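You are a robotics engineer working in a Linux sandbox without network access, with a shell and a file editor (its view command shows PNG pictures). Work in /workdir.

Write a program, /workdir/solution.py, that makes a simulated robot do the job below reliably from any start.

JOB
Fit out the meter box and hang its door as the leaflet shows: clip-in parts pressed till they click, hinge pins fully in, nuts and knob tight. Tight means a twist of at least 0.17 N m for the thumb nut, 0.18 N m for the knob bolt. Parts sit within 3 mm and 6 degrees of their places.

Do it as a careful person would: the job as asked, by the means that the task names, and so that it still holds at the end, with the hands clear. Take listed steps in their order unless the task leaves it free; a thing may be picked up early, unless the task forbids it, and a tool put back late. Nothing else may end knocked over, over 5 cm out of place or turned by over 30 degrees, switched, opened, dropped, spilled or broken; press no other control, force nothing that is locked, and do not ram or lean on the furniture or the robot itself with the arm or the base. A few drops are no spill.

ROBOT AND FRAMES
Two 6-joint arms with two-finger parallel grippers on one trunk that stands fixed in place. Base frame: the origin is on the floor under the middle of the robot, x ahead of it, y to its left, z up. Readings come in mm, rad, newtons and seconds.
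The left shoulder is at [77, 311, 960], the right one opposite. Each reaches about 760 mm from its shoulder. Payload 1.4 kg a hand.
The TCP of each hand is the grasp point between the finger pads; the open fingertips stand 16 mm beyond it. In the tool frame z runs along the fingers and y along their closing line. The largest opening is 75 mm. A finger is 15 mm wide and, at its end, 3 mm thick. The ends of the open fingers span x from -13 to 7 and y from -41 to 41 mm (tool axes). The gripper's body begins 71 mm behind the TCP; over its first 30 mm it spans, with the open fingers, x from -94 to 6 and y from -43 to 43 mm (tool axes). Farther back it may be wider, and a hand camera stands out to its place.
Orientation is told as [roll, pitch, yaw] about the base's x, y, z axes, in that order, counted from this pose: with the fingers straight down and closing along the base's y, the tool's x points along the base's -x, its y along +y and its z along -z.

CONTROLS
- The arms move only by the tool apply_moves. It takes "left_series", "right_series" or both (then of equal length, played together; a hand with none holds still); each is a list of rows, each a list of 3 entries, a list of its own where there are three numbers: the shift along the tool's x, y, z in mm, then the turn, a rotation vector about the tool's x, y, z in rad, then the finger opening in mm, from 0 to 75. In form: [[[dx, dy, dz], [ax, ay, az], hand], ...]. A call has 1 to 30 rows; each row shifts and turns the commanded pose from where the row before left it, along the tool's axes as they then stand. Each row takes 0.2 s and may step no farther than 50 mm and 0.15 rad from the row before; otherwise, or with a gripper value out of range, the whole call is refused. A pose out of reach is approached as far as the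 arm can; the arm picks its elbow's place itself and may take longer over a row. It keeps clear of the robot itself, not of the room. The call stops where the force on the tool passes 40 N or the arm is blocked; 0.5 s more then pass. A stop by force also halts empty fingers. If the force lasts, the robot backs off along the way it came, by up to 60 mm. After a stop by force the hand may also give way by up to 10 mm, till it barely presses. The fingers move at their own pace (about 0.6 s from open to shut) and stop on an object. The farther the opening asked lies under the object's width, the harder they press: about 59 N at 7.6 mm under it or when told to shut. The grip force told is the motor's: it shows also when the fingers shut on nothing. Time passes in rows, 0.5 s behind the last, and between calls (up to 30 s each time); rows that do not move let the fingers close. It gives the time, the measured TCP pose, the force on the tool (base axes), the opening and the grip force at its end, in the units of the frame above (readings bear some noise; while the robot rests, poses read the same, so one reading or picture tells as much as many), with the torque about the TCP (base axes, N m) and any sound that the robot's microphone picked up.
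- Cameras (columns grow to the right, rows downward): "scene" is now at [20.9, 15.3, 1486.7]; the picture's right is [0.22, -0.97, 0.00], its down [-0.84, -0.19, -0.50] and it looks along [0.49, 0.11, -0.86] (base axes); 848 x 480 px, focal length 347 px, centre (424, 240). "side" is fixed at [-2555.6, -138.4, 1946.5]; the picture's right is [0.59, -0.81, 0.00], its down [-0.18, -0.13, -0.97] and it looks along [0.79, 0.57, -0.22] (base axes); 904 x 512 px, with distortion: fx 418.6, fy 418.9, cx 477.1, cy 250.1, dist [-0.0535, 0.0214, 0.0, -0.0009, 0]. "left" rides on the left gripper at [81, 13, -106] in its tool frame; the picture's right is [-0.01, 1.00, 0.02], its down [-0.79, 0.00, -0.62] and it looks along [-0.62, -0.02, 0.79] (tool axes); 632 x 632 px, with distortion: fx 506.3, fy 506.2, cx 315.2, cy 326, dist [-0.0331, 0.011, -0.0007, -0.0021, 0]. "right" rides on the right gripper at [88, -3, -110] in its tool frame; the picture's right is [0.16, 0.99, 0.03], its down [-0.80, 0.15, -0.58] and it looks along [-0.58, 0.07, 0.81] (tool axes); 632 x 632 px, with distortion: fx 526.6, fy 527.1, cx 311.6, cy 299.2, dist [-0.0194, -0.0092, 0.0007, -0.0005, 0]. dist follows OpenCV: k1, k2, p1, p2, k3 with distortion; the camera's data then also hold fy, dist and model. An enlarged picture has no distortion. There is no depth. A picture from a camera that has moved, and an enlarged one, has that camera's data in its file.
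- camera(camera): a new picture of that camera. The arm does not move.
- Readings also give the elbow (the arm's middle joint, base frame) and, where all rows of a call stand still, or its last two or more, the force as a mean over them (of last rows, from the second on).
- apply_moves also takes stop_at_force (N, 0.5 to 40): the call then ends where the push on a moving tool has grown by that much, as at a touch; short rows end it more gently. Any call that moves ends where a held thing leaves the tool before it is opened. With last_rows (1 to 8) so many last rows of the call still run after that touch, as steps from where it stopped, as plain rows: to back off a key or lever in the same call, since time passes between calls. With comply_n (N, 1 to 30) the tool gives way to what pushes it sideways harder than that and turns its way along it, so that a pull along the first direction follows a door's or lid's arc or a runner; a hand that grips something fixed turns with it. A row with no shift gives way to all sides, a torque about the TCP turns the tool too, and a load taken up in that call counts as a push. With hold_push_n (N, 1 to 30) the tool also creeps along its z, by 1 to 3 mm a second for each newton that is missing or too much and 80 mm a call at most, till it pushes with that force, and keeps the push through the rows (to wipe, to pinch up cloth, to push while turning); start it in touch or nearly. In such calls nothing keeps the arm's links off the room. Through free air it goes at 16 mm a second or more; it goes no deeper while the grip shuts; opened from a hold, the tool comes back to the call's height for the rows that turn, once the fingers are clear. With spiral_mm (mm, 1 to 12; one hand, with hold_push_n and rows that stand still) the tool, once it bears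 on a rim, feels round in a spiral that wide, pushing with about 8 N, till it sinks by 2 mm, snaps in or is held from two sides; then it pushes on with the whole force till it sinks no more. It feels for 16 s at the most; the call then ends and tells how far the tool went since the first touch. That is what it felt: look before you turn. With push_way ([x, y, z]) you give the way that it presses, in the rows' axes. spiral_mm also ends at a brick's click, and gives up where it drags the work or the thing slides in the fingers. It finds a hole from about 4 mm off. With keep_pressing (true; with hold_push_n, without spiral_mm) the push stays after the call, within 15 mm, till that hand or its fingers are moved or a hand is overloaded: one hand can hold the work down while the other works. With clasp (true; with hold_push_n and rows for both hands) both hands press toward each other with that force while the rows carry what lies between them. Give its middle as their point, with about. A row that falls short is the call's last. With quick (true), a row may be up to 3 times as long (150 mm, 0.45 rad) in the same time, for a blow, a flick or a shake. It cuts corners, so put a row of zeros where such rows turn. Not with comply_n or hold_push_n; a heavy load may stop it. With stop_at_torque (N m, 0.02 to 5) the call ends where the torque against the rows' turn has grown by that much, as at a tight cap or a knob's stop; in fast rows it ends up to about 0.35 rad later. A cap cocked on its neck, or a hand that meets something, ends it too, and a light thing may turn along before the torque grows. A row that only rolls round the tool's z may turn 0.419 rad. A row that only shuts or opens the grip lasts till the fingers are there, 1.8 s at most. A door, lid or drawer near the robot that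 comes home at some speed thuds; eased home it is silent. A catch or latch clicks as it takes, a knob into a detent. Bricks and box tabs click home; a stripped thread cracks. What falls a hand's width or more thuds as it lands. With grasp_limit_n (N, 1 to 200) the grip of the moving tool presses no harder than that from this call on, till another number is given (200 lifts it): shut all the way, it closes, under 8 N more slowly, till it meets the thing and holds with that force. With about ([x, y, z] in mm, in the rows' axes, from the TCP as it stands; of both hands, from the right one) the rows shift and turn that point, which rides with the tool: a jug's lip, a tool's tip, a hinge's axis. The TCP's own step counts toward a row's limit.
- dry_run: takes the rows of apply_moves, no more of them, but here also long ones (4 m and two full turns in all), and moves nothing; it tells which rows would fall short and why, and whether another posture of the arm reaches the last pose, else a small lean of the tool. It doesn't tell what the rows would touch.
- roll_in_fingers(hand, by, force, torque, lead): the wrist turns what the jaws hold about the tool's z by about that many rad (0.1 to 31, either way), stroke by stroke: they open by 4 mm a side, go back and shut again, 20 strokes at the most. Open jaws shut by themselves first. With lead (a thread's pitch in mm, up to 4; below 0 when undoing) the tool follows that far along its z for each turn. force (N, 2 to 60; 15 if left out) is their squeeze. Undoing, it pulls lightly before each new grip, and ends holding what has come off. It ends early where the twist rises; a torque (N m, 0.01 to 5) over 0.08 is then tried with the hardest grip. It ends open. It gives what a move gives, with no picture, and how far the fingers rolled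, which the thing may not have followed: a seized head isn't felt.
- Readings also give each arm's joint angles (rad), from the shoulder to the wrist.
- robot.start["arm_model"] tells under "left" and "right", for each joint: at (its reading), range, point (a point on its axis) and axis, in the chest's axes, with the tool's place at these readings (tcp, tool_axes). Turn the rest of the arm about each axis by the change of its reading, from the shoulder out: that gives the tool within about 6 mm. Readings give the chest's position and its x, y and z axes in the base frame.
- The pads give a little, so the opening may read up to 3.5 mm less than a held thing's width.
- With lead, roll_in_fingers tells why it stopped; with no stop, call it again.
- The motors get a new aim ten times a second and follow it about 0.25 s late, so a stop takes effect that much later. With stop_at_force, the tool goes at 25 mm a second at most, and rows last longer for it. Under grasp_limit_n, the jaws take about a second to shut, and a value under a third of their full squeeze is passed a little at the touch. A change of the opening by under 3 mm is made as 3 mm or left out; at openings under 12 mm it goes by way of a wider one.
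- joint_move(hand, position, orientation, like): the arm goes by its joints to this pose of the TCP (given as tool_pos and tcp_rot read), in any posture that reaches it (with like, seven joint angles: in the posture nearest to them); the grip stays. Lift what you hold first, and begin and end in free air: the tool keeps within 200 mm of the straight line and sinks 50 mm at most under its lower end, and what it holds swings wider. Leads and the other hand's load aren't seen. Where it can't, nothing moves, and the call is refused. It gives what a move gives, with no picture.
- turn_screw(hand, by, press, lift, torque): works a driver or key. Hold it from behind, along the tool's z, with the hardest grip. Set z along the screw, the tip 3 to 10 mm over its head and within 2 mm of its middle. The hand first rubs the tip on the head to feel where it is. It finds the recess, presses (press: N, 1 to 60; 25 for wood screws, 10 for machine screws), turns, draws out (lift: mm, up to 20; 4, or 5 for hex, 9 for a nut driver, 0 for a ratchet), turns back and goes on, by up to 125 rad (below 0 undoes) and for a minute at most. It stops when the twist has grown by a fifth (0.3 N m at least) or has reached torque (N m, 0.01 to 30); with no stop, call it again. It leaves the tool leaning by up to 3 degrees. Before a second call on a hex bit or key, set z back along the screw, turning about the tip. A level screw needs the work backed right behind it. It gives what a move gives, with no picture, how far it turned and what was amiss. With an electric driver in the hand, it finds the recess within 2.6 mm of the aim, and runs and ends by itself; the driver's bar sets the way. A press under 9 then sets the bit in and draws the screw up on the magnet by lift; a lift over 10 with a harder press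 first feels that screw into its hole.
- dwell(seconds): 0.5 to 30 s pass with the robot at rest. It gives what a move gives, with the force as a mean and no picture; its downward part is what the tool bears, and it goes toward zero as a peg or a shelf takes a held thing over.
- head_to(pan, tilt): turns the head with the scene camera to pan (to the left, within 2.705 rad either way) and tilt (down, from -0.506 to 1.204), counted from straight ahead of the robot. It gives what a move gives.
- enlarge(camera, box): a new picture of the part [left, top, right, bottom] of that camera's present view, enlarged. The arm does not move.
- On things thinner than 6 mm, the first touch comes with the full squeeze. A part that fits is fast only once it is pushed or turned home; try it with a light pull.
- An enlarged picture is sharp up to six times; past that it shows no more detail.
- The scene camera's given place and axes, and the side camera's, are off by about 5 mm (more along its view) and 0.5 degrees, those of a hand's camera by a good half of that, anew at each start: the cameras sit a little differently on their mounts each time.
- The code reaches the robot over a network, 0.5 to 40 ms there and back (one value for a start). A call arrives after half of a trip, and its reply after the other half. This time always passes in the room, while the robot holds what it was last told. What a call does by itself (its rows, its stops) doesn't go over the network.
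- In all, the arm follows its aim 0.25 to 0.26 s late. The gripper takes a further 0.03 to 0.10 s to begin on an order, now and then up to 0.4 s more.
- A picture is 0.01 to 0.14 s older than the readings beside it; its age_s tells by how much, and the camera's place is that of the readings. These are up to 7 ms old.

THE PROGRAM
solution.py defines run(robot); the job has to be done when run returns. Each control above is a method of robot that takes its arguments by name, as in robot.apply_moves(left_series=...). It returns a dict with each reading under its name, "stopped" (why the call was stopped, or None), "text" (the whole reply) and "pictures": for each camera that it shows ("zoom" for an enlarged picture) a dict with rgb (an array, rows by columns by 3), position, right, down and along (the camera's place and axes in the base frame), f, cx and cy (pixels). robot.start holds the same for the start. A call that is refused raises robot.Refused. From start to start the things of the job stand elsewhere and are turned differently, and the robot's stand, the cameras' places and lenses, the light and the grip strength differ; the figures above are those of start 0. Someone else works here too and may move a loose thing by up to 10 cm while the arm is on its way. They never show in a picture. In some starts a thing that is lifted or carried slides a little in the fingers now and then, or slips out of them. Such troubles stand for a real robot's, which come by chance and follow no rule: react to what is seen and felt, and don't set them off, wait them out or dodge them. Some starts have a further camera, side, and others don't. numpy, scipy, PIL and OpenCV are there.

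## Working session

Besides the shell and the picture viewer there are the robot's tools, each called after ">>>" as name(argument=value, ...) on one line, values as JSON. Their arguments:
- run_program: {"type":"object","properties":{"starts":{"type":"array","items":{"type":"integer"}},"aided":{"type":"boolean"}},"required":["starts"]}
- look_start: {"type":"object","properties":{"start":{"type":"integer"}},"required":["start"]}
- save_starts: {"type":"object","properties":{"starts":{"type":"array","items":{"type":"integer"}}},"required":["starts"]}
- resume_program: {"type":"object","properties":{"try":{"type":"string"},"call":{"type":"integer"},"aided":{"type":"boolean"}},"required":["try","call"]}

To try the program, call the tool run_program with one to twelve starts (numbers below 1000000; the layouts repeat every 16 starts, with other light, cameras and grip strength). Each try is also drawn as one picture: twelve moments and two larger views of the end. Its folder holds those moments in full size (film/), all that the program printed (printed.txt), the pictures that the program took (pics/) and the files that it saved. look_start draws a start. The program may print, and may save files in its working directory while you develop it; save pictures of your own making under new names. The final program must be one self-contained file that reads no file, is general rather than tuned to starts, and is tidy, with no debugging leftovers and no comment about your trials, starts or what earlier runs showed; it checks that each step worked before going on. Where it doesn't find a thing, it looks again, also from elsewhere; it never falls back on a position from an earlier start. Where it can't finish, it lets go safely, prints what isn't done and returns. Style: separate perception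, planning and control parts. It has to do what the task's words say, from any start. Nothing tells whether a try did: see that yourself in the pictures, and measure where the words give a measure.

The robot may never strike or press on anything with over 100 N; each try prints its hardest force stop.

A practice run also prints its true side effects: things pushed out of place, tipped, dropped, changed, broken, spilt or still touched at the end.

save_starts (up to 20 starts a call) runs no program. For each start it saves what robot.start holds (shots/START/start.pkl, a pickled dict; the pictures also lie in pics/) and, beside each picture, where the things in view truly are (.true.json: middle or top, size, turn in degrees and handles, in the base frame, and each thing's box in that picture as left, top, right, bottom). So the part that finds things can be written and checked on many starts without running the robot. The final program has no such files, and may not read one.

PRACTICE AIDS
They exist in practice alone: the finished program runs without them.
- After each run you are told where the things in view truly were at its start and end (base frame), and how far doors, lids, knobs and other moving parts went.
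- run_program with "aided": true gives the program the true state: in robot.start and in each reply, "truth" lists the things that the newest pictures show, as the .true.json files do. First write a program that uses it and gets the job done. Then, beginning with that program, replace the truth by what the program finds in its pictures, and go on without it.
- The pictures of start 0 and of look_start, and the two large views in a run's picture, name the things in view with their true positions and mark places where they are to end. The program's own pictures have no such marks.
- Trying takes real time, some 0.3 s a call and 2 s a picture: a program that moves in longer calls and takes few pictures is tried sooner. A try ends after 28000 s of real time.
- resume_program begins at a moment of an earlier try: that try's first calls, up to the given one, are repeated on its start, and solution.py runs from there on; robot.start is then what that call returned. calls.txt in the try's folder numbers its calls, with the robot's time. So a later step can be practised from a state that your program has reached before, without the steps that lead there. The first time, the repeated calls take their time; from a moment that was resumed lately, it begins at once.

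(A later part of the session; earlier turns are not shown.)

```bash
cd /workdir && cat src/j_job.py exp/dev3.py exp/f1.py
```

```text
# ======================================================================================
# Control, part 3: fitting the parts, in the leaflet's order.
# ======================================================================================

Step = collections.namedtuple("Step", "kind seat entry fastening")
PANEL = np.array([0, 27.5, RAIL_TOP])
STEPS = (  # `entry` is the height over its seat at which a part that is off centre is stopped.
    *(Step(CABLE_GROMMET, (*at, -3.2), 5.5, "clip") for at in CABLE_HOLES),
    Step(EARTH_GROMMET, (*EARTH_HOLE, -3.2), 5.5, "clip"),
    Step(FUSE_BOARD, PANEL, 14.2, None),
    *(Step(NUT, (*at, RAIL_TOP + 4.1), 11.0, "thread") for at in STUDS),
    *(Step(CARRIER, PANEL + (*at, BASE_FLOOR), 8.3, "clip") for at in FUSE_BASES),
    Step(LINK, PANEL + (*LINK_FRAME, 4.1), 5.0, "clip"),
    Step(SWITCH, PANEL + (*SWITCH_FRAME, 4.1), 5.0, "clip"),
    Step(METER, PANEL + (*METER_FRAME, 4.1), 5.0, "clip"),
    Step(COVER, PANEL + (*METER_FRAME, 4.1) + (0, -31.45, 7.9), 10.3, "clip"),
    Step(DOOR, (0, 0, 49.0), 11.0, None),
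    Step(KNOB, (*KNOB_HOLE, 48.5), 14.0, "thread"),
    Step(WINDOW, (*CUT_OUT, 58.5), 4.0, "clip"))
PITCH, SNUG, TIGHT = 1.0, 0.12, 0.23
WORKING_DISTANCE, LONGEST_PULL = 520.0, 120.0


class Fitter(Handler):
    def persist(self, action, *arguments):
        """Carries out an action; after trouble, frees the hands, looks the bench over and tries again."""
        for tries_left in range(7, -1, -1):
            try:
                return action(*arguments)
            except (Trouble, self.robot.Refused) as trouble:
                if not tries_left:
                    raise
                self.recover(trouble)

    def recover(self, trouble):
        for arm in self.arms.values():
            self.get_clear(arm)
        self.world.track_jig(6.0)
        self.world.survey()

    def clear_the_way(self):
        for part in self.strays():
            self.put_on_board(part)
        self.park()

    def seat_of(self, step):
        return self.world.box.place(pose(step.seat))

    def fit(self, step):
        """Brings a part to its seat and, if it is clipped, presses it in. Gives the part."""
        seat = self.seat_of(step)
        parts = [part for part in self.world.parts if part.kind is step.kind and part.body and not part.fitted]
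        if not parts:
            raise Trouble(f"no {step.kind.name} is to be seen")
        part = min(parts, key=lambda part: norm(part.body.middle - seat[:3, 3]))
        arm, place = self.bring(part, seat @ step.kind.alike)
        self.enter(arm, place, step.entry * self.world.box.scale)
        if step.fastening == "clip":
            self.press_in(arm, place)
        elif not step.fastening:
            self.bed_down(arm, place)
        height = arm.held.pose[2, 3] - place[2, 3]
        self.release(arm)
        part.body, part.fitted = part.body.at(lifted(place, height if step.fastening == "thread" else 0)), True
        return part

    def enter(self, arm, place, entry):
        """Lowers the load with a light push, again and again, till it is past the rim of its seat."""
        if self.space().blindness(arm.hand, lifted([place @ inverse(arm.load.pose)], 15), place[:3, 3] + 15 * Z)[0] > 0.5:
            self.hover(arm, place, entry + 45)
        self.hover(arm, place, entry + 18)
        for _ in range(12):
            arm.glide(lifted(place @ inverse(arm.load.pose), entry + 7))
            self.check(arm, place)
            tool = place @ inverse(arm.load.pose)
            path = arm.line(lifted(tool, entry), speed=12)
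            arm.follow(path + arm.line(lifted(tool, entry / 2), -3 * Z, place[:3, 3], start=path[-1]))
            self.check(arm, place)
            *aside, height = (arm.held.pose - place)[:3, 3]
            if height < entry - 1.6 and norm(aside) < 4 or "snap" in arm.sounds:
                return
        raise Trouble(f"the {arm.part.kind.name} does not enter its seat")

    def press_in(self, arm, place):
        """Presses harder and harder, till the part is heard to snap in."""
        tool = place @ inverse(arm.load.pose)
        for force in (10, 16, 22, 28, 34, 40):
            if "snap" not in arm.sounds:
                arm.glide(tool, -force * Z, place[:3, 3])
        arm.glide(tool)
        if "snap" not in arm.sounds:
            raise Trouble(f"the {arm.part.kind.name} does not click")

    def bed_down(self, arm, place):
        """Pushes a part that only rests in its seat all the way down."""
        for force in (3, 7, 12):
            arm.glide(place @ inverse(arm.load.pose), -(arm.weight + force) * Z, place[:3, 3])
            self.check(arm, place)
            if np.abs(arm.held.corners - arm.load.at(place).corners)[:, 2].max() < 2.5:
                return arm.glide(place @ inverse(arm.load.pose), -arm.weight * Z, place[:3, 3])
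        raise Trouble(f"the {arm.part.kind.name} does not go right down")

    def tighten(self, part, place):
        """Screws a nut or bolt down, stroke by stroke, till it is tight."""
        world, axis = self.world, place[:3, 3]
        plan = turning_stroke(part.kind, world.box.scale, place, self.space(part), self.offsets)
        if not plan:
            raise Trouble(f"no hand can turn the {part.kind.name}")
        arm, stroke, width = self.call_up(plan[0]), plan[1], plan[2]
        arm.opening, twists = width + STROKE_PLAY, [0.0]
        self.travel(arm, lifted(stroke[0], part.body.pose[2, 3] - axis[2] + 22))
        world.sight(arm, world.hand_view(arm), axis)
        height, index = part.body.pose[2, 3] - axis[2], 0
        while sum(twist > TIGHT for twist in twists[-6:]) < 3:
            tools = lifted(stroke, max(height, 0))
            if height < -4 * PITCH:
                raise Trouble(f"the {part.kind.name} does not come tight")
            if index == len(stroke) - 1:
                arm.set_fingers(width + STROKE_PLAY)
                arm.follow(arm.arc(tools[-1], axis, index * STROKE_STEP))
                index = 0
                world.sight(arm, world.hand_view(arm), axis)
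            elif twists[-1] > TIGHT:
                arm.set_fingers(width + STROKE_PLAY)
            if arm.opening:
                arm.home_in(tools[index], 1.8)
                arm.set_fingers(0)
                if not -4.5 < arm.width - width < 3:
                    raise Trouble(f"the fingers missed the {part.kind.name}")
            steps = min(2 if max(twists[-3:]) > SNUG else 6, len(stroke) - 1 - index)
            arm.follow(arm.arc(tools[index], axis, -steps * STROKE_STEP, -1.5 * Z))
            index, height = index + steps, height - PITCH * steps * STROKE_STEP / (2 * math.pi)
            twists.append(arm.twist(axis))
        arm.set_fingers(width + STROKE_PLAY)
        arm.glide(lifted(tools[index], 15))
        arm.rise(12)
        part.body = part.body.at(place)
        view = world.hand_view(arm)
        world.sight(arm, view, axis)
        world.sight_depth(view, part)


import pickle, time, os, traceback
np.set_printoptions(precision=2,suppress=True,linewidth=200)
class Spy:
    def __init__(s,r): s.r=r; s.start=r.start; s.Refused=r.Refused; s.n=0; s.truth=[]; s.last=r.start; s.t0=time.time()
    def __getattr__(s,name):
        f=getattr(s.r,name)
        def g(**kw):
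            s.n+=1; o=f(**kw)
            if o.get('truth'): s.truth=o['truth']
            if 'left_tool_pos' in o:
                s.last=o
                if name=='apply_moves' and note().strip(): log('NOTE',note())
            return o
        return g
SPY=[None]
def stamp(): return f'[{SPY[0].n} {SPY[0].last["clock"]:.0f}s]'
def log(*a): print(stamp(),*a,file=open('log.txt','a'))
def say(*a): print(stamp(),*a,flush=True); log(*a)
def note(): return ' | '.join(l for l in SPY[0].last['text'].split('\n') if not l.startswith(('clock','left','right','chest','head')))
def tr(name): return [(t['centre'],t['yaw'],t['tilt']) for t in SPY[0].truth if t['name']==name]
def drawn(v,bs,name,others=(),zoom=1):
    im=cv2.resize(v.rgb,None,fx=zoom,fy=zoom,interpolation=cv2.INTER_CUBIC)
    if bs:
        e=EdgeSet(v,bs,others,np.zeros(3),3000)
        for u in (e.pixels+.5)*zoom-.5: cv2.circle(im,tuple((u*16).astype(int)),6,(255,0,255),-1,cv2.LINE_AA,4)
    os.makedirs('dbg',exist_ok=True); cv2.imwrite(f'dbg/{SPY[0].n:04d}_{name.replace(" ","_")}.jpg',im[:,:,::-1],[1,85])
_align=align
LAST=[None]
def align(*a,**k):
    LAST[0]=_align(*a,**k); return LAST[0]
def fs(): f=LAST[0]; return f'{f.score:.2f} n{f.samples} {f.twist[:3].round(1)} {(f.twist[3:]/DEG).round(1)}'
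def hook(cls,name,after=None,before=None):
    f=getattr(cls,name)
    def g(s,*a,**k):
        if before: before(s,*a,**k)
        r=f(s,*a,**k)
        if after: after(s,r,*a,**k)
        return r
    setattr(cls,name,g)
def off(arm,place,world):
    d=arm.held.pose@inverse(place); R=world.box.pose[:3,:3]; t=pose_twist(d,place[:3,3]); return f'{(t[:3]@R).round(1)} {(t[3:]@R/DEG).round(1)}'
def lean(T): return f'{math.acos(np.clip(-T[2,2],-1,1))/DEG:.0f}'
hook(World,'sight',lambda s,r,arm,view,*a,**k: log('   sight',fs()))
hook(World,'sight_part',lambda s,r,view,part,*a,**k:(log('   part',part.kind.name,fs()),drawn(view,[part.body],'part_'+part.kind.name)))
hook(World,'sight_depth',lambda s,r,view,part,*a,**k:(log('   depth',part.kind.name,r,fs()),drawn(view,[part.body],'depth_'+part.kind.name,s.bodies(part))))
def _load(s,r,arm,view,*a,**k):
    log('   load',fs(),'w',arm.width); v=copy.copy(view); v.blockers=v.blockers[:1]; drawn(v,[arm.held]+s.jig[:1]+[p.body for p in s.parts if p.fitted and p.body],'load_'+arm.part.kind.name)
hook(World,'sight_load',_load)
hook(World,'track_jig',lambda s,r,*a,**k:log('   jig',fs(),s.calibration['box']))
FD=[None]
hook(World,'finder',lambda s,r,*a:FD.__setitem__(0,r))
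hook(World,'survey',lambda s,r,*a:(log('survey missing',[p.kind.name for p in s.parts if not p.body]),drawn(FD[0].view.reduced(2),[p.body for p in s.parts if p.body and not p.fitted],'survey')))
hook(Finder,'confirms',lambda s,r,body,*a:log('   confirm',body.middle.round(),fs()))
hook(Finder,'find',lambda s,r,kind,*a:log('   find',kind.name,[(round(g.score,2),g.body.middle.round()) for g in r]))
hook(Arm,'home_in',lambda s,r,goal,*a,**k:log('   home',(s.tool-goal)[:3,3].round(1)))
hook(Arm,'twist',lambda s,r,p:log(f'   twist {r:.2f}',SPY[0].last[s.hand+'_wrist_torque'][2],s.width,lean(s.tool),((solve_joints(s.hand,s.command)[0]-s.posture.reading)/DEG).round(1)))
hook(Arm,'glide',lambda s,r,goal,*a,**k: a and norm(a[0])>5 and log('   push',round(norm(a[0])),(s.tool-goal)[:3,3].round(1),SPY[0].last[s.hand+'_wrist_force']))
hook(Handler,'pick',lambda s,r,part,grasp,*a:log('pick',part.kind.name,grasp.hand,f'{grasp.width:.1f} reads {r.width} lean',lean(r.tool),'grip',SPY[0].last[r.hand+'_grip_force']))
hook(Handler,'check',lambda s,r,arm,place,*a:log('  off',off(arm,place,s.world),'lean',lean(arm.tool)))
hook(Fitter,'recover',None,lambda s,t:(say('TROUBLE',str(t)[:110]),log(''.join(traceback.format_tb(t.__traceback__)[-6:]))))
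class Pk(pickle.Pickler):
    def persistent_id(s,o):
        if isinstance(o,Spy): return 'SPY'
        if isinstance(o,(Kind,Shape,type)):
            for k,v in globals().items():
                if v is o: return k
                if isinstance(v,Kind) and v.shape is o: return k+'.shape'
class Un(pickle.Unpickler):
    def persistent_load(s,k): return SPY[0] if k=='SPY' else eval(k)
def checkpoint(h,tag=''):
    with open(f'state{SPY[0].n}.pkl','wb') as f: Pk(f).dump(h.__dict__)
    log('CHECKPOINT',tag)
def restore(robot,run,n):
    SPY[0]=Spy(robot); h=Fitter.__new__(Fitter); h.__dict__.update(Un(open(f'/workdir/runs/{run}/state{n}.pkl','rb')).load()); SPY[0].n=n; return h
def run(robot):
    robot=SPY[0]=Spy(robot); h=Fitter(robot); w=h.world; h.get_bearings()
    pull=min(w.box.pose[0,3]-WORKING_DISTANCE,LONGEST_PULL)
    h.persist(h.clear_the_way); h.slide_jig(-pull); checkpoint(h,'pulled')
    for i,step in enumerate(STEPS[:14]):
        part=h.persist(h.fit,step); checkpoint(h,f'{i} {step.kind.name}')
        if step.fastening=='thread': h.persist(h.tighten,part,h.seat_of(step)); checkpoint(h,f'{i} tight')
    h.park(); checkpoint(h,'end'); say('done',f'{time.time()-robot.t0:.0f}s real')
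```

```bash
cd /workdir && cat src/a_geometry.py src/c_models.py
```

```text
import collections
import copy
import functools
import itertools
import math

import cv2
import numpy as np
from scipy import ndimage

# ======================================================================================
# Geometry.  Lengths are in mm, angles in rad; a pose is a 4 x 4 matrix.
# ======================================================================================

X, Y, Z = np.eye(3)
DEG = math.pi / 180


def norm(v):
    return float(np.linalg.norm(v))


def unit(v):
    v = np.asarray(v, float)
    return v / np.sqrt((v * v).sum(-1, keepdims=True) + 1e-24)


def cross(a, b):
    a, b = np.asarray(a, float), np.asarray(b, float)
    return a[..., [1, 2, 0]] * b[..., [2, 0, 1]] - a[..., [2, 0, 1]] * b[..., [1, 2, 0]]


def wrap(angle, period=2 * math.pi):
    return (angle + period / 2) % period - period / 2


def rot(vector):
    """Rotation matrix of a rotation vector."""
    return cv2.Rodrigues(np.asarray(vector, float))[0]


def rotvec(matrix):
    """Rotation vector of a rotation matrix."""
    m = np.asarray(matrix, float)[:3, :3]
    v = np.array([m[2, 1] - m[1, 2], m[0, 2] - m[2, 0], m[1, 0] - m[0, 1]]) / 2
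    sine, cosine = norm(v), (np.trace(m) - 1) / 2
    if cosine < -0.999:
        axis = unit((m + m.T - 2 * cosine * np.eye(3))[np.argmax(np.diag(m))])
        return axis * math.copysign(math.atan2(sine, cosine), axis @ v)
    return v if sine < 1e-9 else v * math.atan2(sine, cosine) / sine


def pose(position=(0, 0, 0), rotation=None):
    t = np.eye(4)
    t[:3, 3] = position
    if rotation is not None:
        t[:3, :3] = rotation
    return t


def inverse(t):
    return pose(-t[:3, :3].T @ t[:3, 3], t[:3, :3].T)


def apply(t, points):
    return np.asarray(points, float) @ t[:3, :3].T + t[:3, 3]


def shifted(t, offset):
    """The pose moved by an offset given in the outer frame."""
    return pose(t[:3, 3] + offset, t[:3, :3])


def turned(t, vector, about):
    """The pose turned by a rotation vector about a point, both in the outer frame."""
    r = rot(vector)
    return pose(about + r @ (t[:3, 3] - about), r @ t[:3, :3])


def blend(a, b, share):
    turn = rotvec(a[:3, :3].T @ b[:3, :3])
    return pose(a[:3, 3] + share * (b[:3, 3] - a[:3, 3]), a[:3, :3] @ rot(share * turn))


def gap(a, b):
    """Distance and angle between two poses."""
    return norm(a[:3, 3] - b[:3, 3]), norm(rotvec(a[:3, :3].T @ b[:3, :3]))


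def yaw_of(t):
    return math.atan2(t[1, 0], t[0, 0])


def swing(a, b):
    """The smallest rotation that takes direction a to direction b."""
    a, b = unit(a), unit(b)
    axis = cross(a, b)
    if norm(axis) < 1e-9 and a @ b < 0:
        return rot(math.pi * unit(cross(a, X if abs(a[0]) < 0.9 else Y)))
    return rot(unit(axis) * math.atan2(norm(axis), a @ b))


def frame(y_axis, z_axis):
    """Rotation with the given z axis and a y axis as near as can be to the given one."""
    z = unit(z_axis)
    x = unit(cross(y_axis, z))
    return np.column_stack([x, cross(z, x), z])


# ======================================================================================
# Arm kinematics.  Joints are counted alike for both arms, as the right one reads them.
# ======================================================================================

HANDS = ("left", "right")
TOOL_DOWN = np.diag([-1.0, 1.0, -1.0])
ARM_BASE = {"left": np.array([60.0, 300.0, 960.0]), "right": np.array([60.0, -300.0, 960.0])}
JOINT_SIGN = {"left": np.array([-1, 1, 1, 1, -1, -1]), "right": np.ones(6)}
SHOULDER_OUT, UPPER_ARM, FOREARM, FOREARM_BEND, WRIST_LINK = 20.0, 264.0, 252.24, 0.2402, 74.0
TCP_FROM_WRIST = np.array([44.0, 0.0, 166.3])
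JOINT_LOW = np.array([-2.58, -1.535, 0.035, -1.535, -1.535, -2.059])
JOINT_HIGH = np.array([2.58, 2.059, 3.054, 1.535, 1.535, 2.059])


def joint_frames(hand, q):
    """Shoulder, elbow, wrist pitch and wrist centre, the six joint axes and the tool's pose."""
    plane = rot(q[0] * Z)
    out, side = plane[:, 0], plane[:, 1]
    pitch = q[1] + q[2] + q[3]
    points = [ARM_BASE[hand] + SHOULDER_OUT * out]
    for length, angle in ((UPPER_ARM, q[1]), (FOREARM, q[1] + q[2] - FOREARM_BEND), (WRIST_LINK, pitch)):
        points.append(points[-1] + length * (math.sin(angle) * out + math.cos(angle) * Z))
    wrist = plane @ rot(pitch * Y)
    r = wrist @ rot(q[4] * X) @ rot(q[5] * Z)
    axes = np.array([Z, side, side, side, wrist[:, 0], r[:, 2]])
    return np.array(points), axes, pose(points[-1] + r @ TCP_FROM_WRIST, r)


def forward(hand, q):
    return joint_frames(hand, q)[2]


def jacobian(hand, q):
    """Shift of the TCP and turn of the tool, in base axes, for each joint's turn."""
    points, axes, tool = joint_frames(hand, q)
    pivots = np.vstack([ARM_BASE[hand], points, points[-1]])
    return np.vstack([cross(axes, tool[:3, 3] - pivots).T, axes.T])


def solve_joints(hand, tools, offset=np.zeros(6)):
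    """Joints for a stack of tool poses, and how far (rad) they and their readings keep from the arm's limits."""
    tools = np.asarray(tools)
    r = tools[..., :3, :3]
    wrist = tools[..., :3, 3] - r @ TCP_FROM_WRIST - ARM_BASE[hand]
    q1 = np.arctan2(wrist[..., 1], wrist[..., 0])
    c, s = np.cos(q1)[..., None], np.sin(q1)[..., None]
    out, side = c * r[..., 0, :] + s * r[..., 1, :], c * r[..., 1, :] - s * r[..., 0, :]
    pitch = wrap(np.arctan2(out[..., 2], r[..., 2, 2]) - 2.0) + 2.0
    q5 = -np.arcsin(np.clip(side[..., 2], -1, 1))
    q6 = np.arctan2(side[..., 0], side[..., 1])
    far = np.hypot(wrist[..., 0], wrist[..., 1]) - SHOULDER_OUT - WRIST_LINK * np.sin(pitch)
    high = wrist[..., 2] - WRIST_LINK * np.cos(pitch)
    cosine = (far ** 2 + high ** 2 - UPPER_ARM ** 2 - FOREARM ** 2) / (2 * UPPER_ARM * FOREARM)
    bend = np.arccos(np.clip(cosine, -1, 1))
    q2 = np.arctan2(far, high) - np.arctan2(FOREARM * np.sin(bend), UPPER_ARM + FOREARM * np.cos(bend))
    q3 = bend + FOREARM_BEND
    q = np.stack([q1, q2, q3, pitch - q2 - q3, q5, q6], -1)
    stretch = np.where(cosine < 1, bend, -np.sqrt(2 * np.abs(cosine - 1)))
    low, high = JOINT_LOW + np.maximum(offset, 0), JOINT_HIGH + np.minimum(offset, 0)
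    return q, np.minimum(np.minimum(q - low, high - q).min(-1), 0.4 * (stretch - max(offset[2], 0)))


def pose_from_reading(position, angles):
    roll, pitch, yaw = angles
    return pose(position, rot(yaw * Z) @ rot(pitch * Y) @ rot(roll * X) @ TOOL_DOWN)


def angles_of(tool):
    r = tool[:3, :3] @ TOOL_DOWN
    return [math.atan2(r[2, 1], r[2, 2]), -math.asin(np.clip(r[2, 0], -1, 1)), math.atan2(r[1, 0], r[0, 0])]


# ======================================================================================
# The kit's parts at full size (a kit is some percent larger or smaller as a whole).
# Each part's frame has the box's axes once it is fitted: x right, y back, z up.
# ======================================================================================

ALONG_X = pose(rotation=rot(Y * math.pi / 2))
BENCH_TOP, BOARD_TOP, FLOOR, RAIL_TOP, RIM = -25.8, -11.7, 2.3, 7.8, 59.9
BOARD_X, BOARD_Y, BENCH_FRONT = (-459.6, 459.6), (-195.2, 154.4), -231.0
STUDS = ((-92.0, -10.0), (92.0, -10.0))
CABLE_HOLES, EARTH_HOLE = ((-88.0, -67.0), (88.0, -67.0)), (-42.0, -67.0)
KNOB_HOLE, HINGE_Y, HINGE_Z, HINGE_END = (0.0, -83.0), 112.0, 62.0, 134.0
RACK = np.array([-381.8, -141.35, BOARD_TOP])
PINS_IN_RACK = [pose(RACK + (30.5, y, 21.8), rot(-Y * math.pi / 2)) for y in (-24, 24)]
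KNOB_IN_RACK = pose(RACK + (59.0, 0.0, 12.2), rot(Z * math.pi / 8))
FUSE_BASES, BASE_FLOOR = ((30.8, 25.5), (62.8, 25.5), (94.8, 25.5)), 10.7
SWITCH_FRAME, METER_FRAME, LINK_FRAME = (-89.1, 26.5), (-29.05, 2.4), (36.75, -37.55)
CUT_OUT, DOOR_TOP = (-29.0, 45.9), 13.55


def box_items():
    items = fence((0, 0), (260.8, 200.8), 1.6, (FLOOR, RIM), "steel") + [block(264, 204, (0, FLOOR), "steel")]
    items += [block(228.3, (y - 6.6, y + 6.6), (FLOOR, RAIL_TOP), "steel", weight=0.5) for y in (-10.1, 67.5)]
    items += [drum(2.9, (RAIL_TOP, 22.0), "steel", at, 12) for at in STUDS]
    items += [Mark(circle(8.3, FLOOR, at), "hole") for at in CABLE_HOLES]
    items += [Mark(circle(5.8, FLOOR, EARTH_HOLE), "hole"), Mark(circle(3.1, RIM + 0.2, KNOB_HOLE, 12), "hole"),
              block(22.2, (-100.4, -73.0), (53.0, RIM + 0.2), "steel")]
    for side, ends in itertools.product((-1, 1), ((92.0, 104.0), (122.0, HINGE_END))):
        items.append(drum(5.25, sorted(side * np.array(ends)), "steel", (-HINGE_Z, HINGE_Y), 16).moved(ALONG_X))
    return items


def board_items():
    items = [block(BOARD_X, BOARD_Y, (BENCH_TOP, BOARD_TOP), "wood")]
    for side in (-1, 1):
        for x, y in (((107, 151), (-108, -102)), ((132, 151), (-102, -81)), ((132, 151), (82, 110))):
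            items.append(block(side * np.array(x), y, (BOARD_TOP, 7), "iron", weight=0))
    return items


def rack_items():
    items = [block((-42.8, 76.6), 83.5, (0, 7.7), "wood"), block((45, 73), 28, (7.7, 26.2), "wood")]
    for y in (-24, 24):
        items += [block((-9, 23), (y - 9, y + 9), (7.7, 19.8), "wood"),
                  block((-9, 23), (y - 9, y - 2.4), (19.8, 24), "wood"),
                  block((-9, 23), (y + 2.4, y + 9), (19.8, 24), "wood"),
                  block((-28, -16.7), (y - 2.7, y + 2.7), (7.7, 16.3), "wood")]
    return [item.moved(pose(RACK)) for item in items]


def fuse_board_items():
    items = [block(240, 123, (0, 4.1), "brown", bevel=0.5)]
    items += [Mark(circle(3.55, 4.1, (x, -37.5), 12), "hole") for x, _ in STUDS]
    for at, size in ((SWITCH_FRAME, (18.7, 54.9)), (METER_FRAME, (52.7, 92.7)), (LINK_FRAME, (44.7, 16.8))):
        items += fence(at, size, 3.0, (4.1, 9.1), "black")
    for at in FUSE_BASES:
        items += fence(at, (14.55, 42.5), 4.85, (BASE_FLOOR, 19.0), "white")
        items.append(block(24.25, 52.2, (4.1, BASE_FLOOR), "white").moved(pose((*at, 0))))
    return items


def door_items():
    x, y = CUT_OUT
    items = [block(271.3, 211.3, (0, DOOR_TOP), "steel"), block(68, (-17, -7), (33, 41.5), "steel", bevel=1.5),
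             Mark(rectangle((x - 23.75, x + 23.75), (y - 18.75, y + 18.75), DOOR_TOP), "hole"),
             Mark(rectangle((31.7, 88.6), (27.3, 64.4), DOOR_TOP), "yellow"),
             Mark(circle(4.25, DOOR_TOP, KNOB_HOLE, 12), "hole")]
    for side in (-1, 1):
        strap = sorted((side * 105.2, side * 120.7))
        items += [block((side * 26, side * 34), (-17, -7), (DOOR_TOP, 33), "steel", bevel=1.0),
                  block(strap, (85.3, 107.5), (DOOR_TOP, DOOR_TOP + 1.6), "steel"),
                  drum(5.25, strap, "steel", (-13.0, HINGE_Y), 16).moved(ALONG_X)]
    return items


def meter_items():
    return [block(51.8, 92, (0, 7.9), "black", bevel=0.8), block(51.5, (-14.9, 46), (7.9, 34.3), "black", bevel=2.0),
            block(42.9, (-42.9, -20), (7.9, 18.2), "black", bevel=0.7),
            Mark(rectangle(44.5, (-14.3, 42.0), 34.3), "white"), Mark(rectangle(37.2, (19.8, 34.65), 34.3), "ink"),
            *(Mark(circle(3.0, 18.2, (x, -31.3), 12), "brass") for x in (-15, -5, 5, 15))]


def grommet_items(radius, colour):
    spigot, recess = radius - 5.0, radius - 6.5
    return [drum((spigot - 1.3, spigot), (0, 1.6), colour, weight=0.6), drum(spigot, (1.6, 5.5), colour, weight=0.6),
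            drum(radius, (5.5, 14.0), colour), drum((radius, recess), (14.0, 17.0), colour, weight=0.6)]


def nut_items():
    return [drum(7.0, (0, 6.0), "brass"), drum(11.6, (6.0, 16.0), "brass", sides=12),
            Mark(circle(3.1, 16.0), "hole"), Mark(circle(3.1, 0.0)[::-1], "hole")]


def carrier_items():
    return [block(14, 42, (0, 11.3), "white", bevel=0.6), block(14, 42, (11.3, 16.9), "ivory", bevel=1.5),
            block(11, 30, (16.9, 31), "white", bevel=2.6)]


def link_items():
    return [block(44, 15.8, (0, 8.2), "black", bevel=1.0), block(39.8, 11.2, (8.2, 19.1), "brass", bevel=0.5),
            *(Mark(circle(3.25, 19.1, (x, 0), 12), "screw") for x in (-13, 0, 13))]


def switch_items():
    return [block(17.9, 54, (0, 23.9), "white", bevel=0.7), block(17.9, 28, (23.9, 33.1), "white", bevel=0.7),
            block(12, 5.8, (33.1, 39), "red", bevel=1.0)]


def pin_items():
    return [drum((0.4, 2.0), (0, 4.5), "steel", sides=12), drum(2.0, (4.5, 43.5), "steel", sides=12),
            drum(5.5, (43.5, 61.0), "steel")]


def window_items():
    return [*fence((0, 0), (40, 30), 3.4, (0, 4.0), "black"), *fence((0, 0), (40, 30), 8.0, (4.0, 12.7), "black")]


def knob_items():
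    return [drum(15.0, (20.5, 32.0), "black", sides=8, smooth=False, bevel=0.5), drum(8.0, (14.0, 20.5), "black"),
            drum(2.8, (0, 14.0), "steel", sides=12)]


BOX, BOARD, RACK_SHAPE = Shape(box_items(), 3.0), Shape(board_items(), 8.0), Shape(rack_items())
UP, DOWN, ON_X, ON_Y = [np.eye(3)], [rot(X * math.pi)], [rot(Y * math.pi / 2)], [rot(X * math.pi / 2)]


class Kind:
    """A sort of part.

    `colour` tells it from the bench, `rests` are the ways it can lie, `folds` counts the turns about z that
    leave it alike, `holds` are the pairs of faces to take it by, and `weight` is in newtons.
    """

    def __init__(self, name, items, colour, rests, folds, holds, weight=0.2):
        self.name, self.colour, self.rests, self.holds, self.weight = name, colour, rests, holds, weight
        self.round, self.large = folds >= 8, Shape(items, 0).radius > 100
        self.shape = Shape(items, 3.0 if self.large else 1.5)
        self.stands = rests[1::-1] if len(rests) > 1 and abs(rests[1][2, 2]) < 0.1 else rests[:1]
        self.alike = np.array([pose(rotation=rot(Z * 2 * math.pi * k / folds)) for k in range(folds)])


Hold = collections.namedtuple("Hold", "across width length z at", defaults=[(0, 0)])

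CABLE_GROMMET = Kind("cable grommet", grommet_items(13.0, "black"), "black", UP + ON_X + DOWN, 24,
                     [Hold(X, 25.7, 9, (5.5, 14))])
EARTH_GROMMET = Kind("earth grommet", grommet_items(10.6, "green"), "green", UP + ON_X + DOWN, 24,
                     [Hold(X, 21.0, 9, (5.5, 14))])
FUSE_BOARD = Kind("fuse board", fuse_board_items(), "brown", UP, 1,
                  [Hold(Y, 52.2, 24, (4.1, 19), FUSE_BASES[0]), Hold(X, 4.85, 36, (11, 19), (21.1, 23)),
                   Hold(X, 36.85, 36, (11, 19), (37.1, 23))], 2.0)
NUT = Kind("thumb nut", nut_items(), "brass", UP + ON_X + DOWN, 12, [Hold(X, 22.5, 9, (6, 16))])
CARRIER = Kind("fuse carrier", carrier_items(), "white", UP + ON_X + DOWN + ON_Y, 2,
               [Hold(X, 11, 27, (18, 30)), Hold(Y, 30, 9, (18, 30)), Hold(Y, 42, 13, (0, 16)), Hold(X, 14, 40, (0, 16))])
LINK = Kind("neutral link", link_items(), "brass", UP + ON_Y + DOWN, 2,
            [Hold(Y, 11.2, 39, (8.2, 19)), Hold(X, 39.8, 11, (8.2, 19))], 0.4)
SWITCH = Kind("main switch", switch_items(), "white", UP + ON_X + ON_Y, 2,
              [Hold(X, 17.9, 28, (15, 33)), Hold(Y, 54, 17, (8, 23.9)), Hold(Y, 28, 17, (23.9, 33))], 0.5)
METER = Kind("electric meter", meter_items(), "black", UP + ON_X + [ON_X[0].T], 1,
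             [Hold(X, 51.5, 44, (12, 33), (0, 7)), Hold(Y, 60.9, 44, (19, 33), (0, 15.5))], 1.5)
COVER = Kind("terminal cover", [block(48.6, 28.6, (0, 15.9), "yellow", bevel=0.6)], "yellow", UP + ON_Y, 2,
             [Hold(X, 48.6, 28, (2, 15.9)), Hold(Y, 28.6, 48, (2, 15.9))])
DOOR = Kind("case door", door_items(), "steel", UP, 1,
            [Hold(Y, 10, 50, (33, 41.5), (0, -12)), Hold(X, 68, 10, (20, 41), (0, -12))], 4.0)
PIN = Kind("hinge pin", pin_items(), "steel", [rot(Y * 85 * DEG)], 24, [Hold(X, 10.9, 7, (43.5, 61))])
KNOB = Kind("knob bolt", knob_items(), "black", DOWN + [rot(Y * 62 * DEG)] + ON_X, 8, [Hold(X, 27.7, 11, (20.5, 32))])
WINDOW = Kind("sight window", window_items(), "black", UP + DOWN, 2,
              [Hold(X, 56, 45, (4, 12.7)), Hold(Y, 46, 55, (4, 12.7))])


# ======================================================================================
# The gripper, in the tool's frame.
# ======================================================================================

FINGER_FRONT = 6.0
FINGER_SECTIONS = (  # z, x of the back edge, then the inner and outer face's distance from the opening
    (15.0, -6.2, -0.2, 2.55), (-11.5, -29.8, 0.7, 7.3), (-37.0, -54.3, 2.75, 17.9),
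    (-51.0, -94.0, 4.0, 23.0), (-65.0, -94.0, 4.0, 24.0))


def finger_rings(opening, side):
    return [rectangle((back, FINGER_FRONT), (side * (opening / 2 + inner), side * (opening / 2 + outer)), z)
            for z, back, inner, outer in FINGER_SECTIONS]


@functools.lru_cache(maxsize=64)
def gripper_shape(opening):
    """What the gripper hides from a camera, and the outline of its fingers."""
    items = [block((-88, 7), 120, (-85, -64), "dark", weight=0), drum(29, (-200, -85), "dark", (-44, 0), 8, weight=0)]
    for side in (-1, 1):
        rings = finger_rings(opening, side)
        items += [Piece(rings[k + 1], rings[k], "dark", weight=float(k < 2)) for k in range(4)]
    shape = Shape(items, 1.5)
    shape.smooth[:] = True
    return shape


@functools.lru_cache(maxsize=256)
def gripper_balls(opening, camera):
    """Balls (x, y, z, radius) that cover the gripper and its camera, for checking clearances."""
    balls = []
    for side in (-1, 1):
        rings = finger_rings(opening, side)
        for k, (step, radius) in enumerate(((3.5, 0.0), (6.5, 1.0), (12.0, 3.0), (16.0, 4.0))):
            for share in np.arange(0, 1, step / (rings[k][0, 2] - rings[k + 1][0, 2])):
                ring = rings[k] + share * (rings[k + 1] - rings[k])
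                for a, b in zip(ring, np.roll(ring, -1, 0)):
                    count = math.ceil(norm(b - a) / (2 * step))
                    balls += [(*(a + (b - a) * i / count), radius) for i in range(count)]
    balls += [(x, y, -75, 13) for x in (-80, -60, -40, -20, -2) for y in (-33, -11, 11, 33)]
    balls += [(-44, 0, z, 33) for z in (-100, -125, -150, -175)] + [(-78, 0, -95, 22), (*camera, 17)]
    balls += [(*(np.array([-15, 0, camera[2]]) * (1 - t) + np.array(camera) * t), 8) for t in np.arange(0.1, 1, 0.1)]
    return np.array(balls, float)
```

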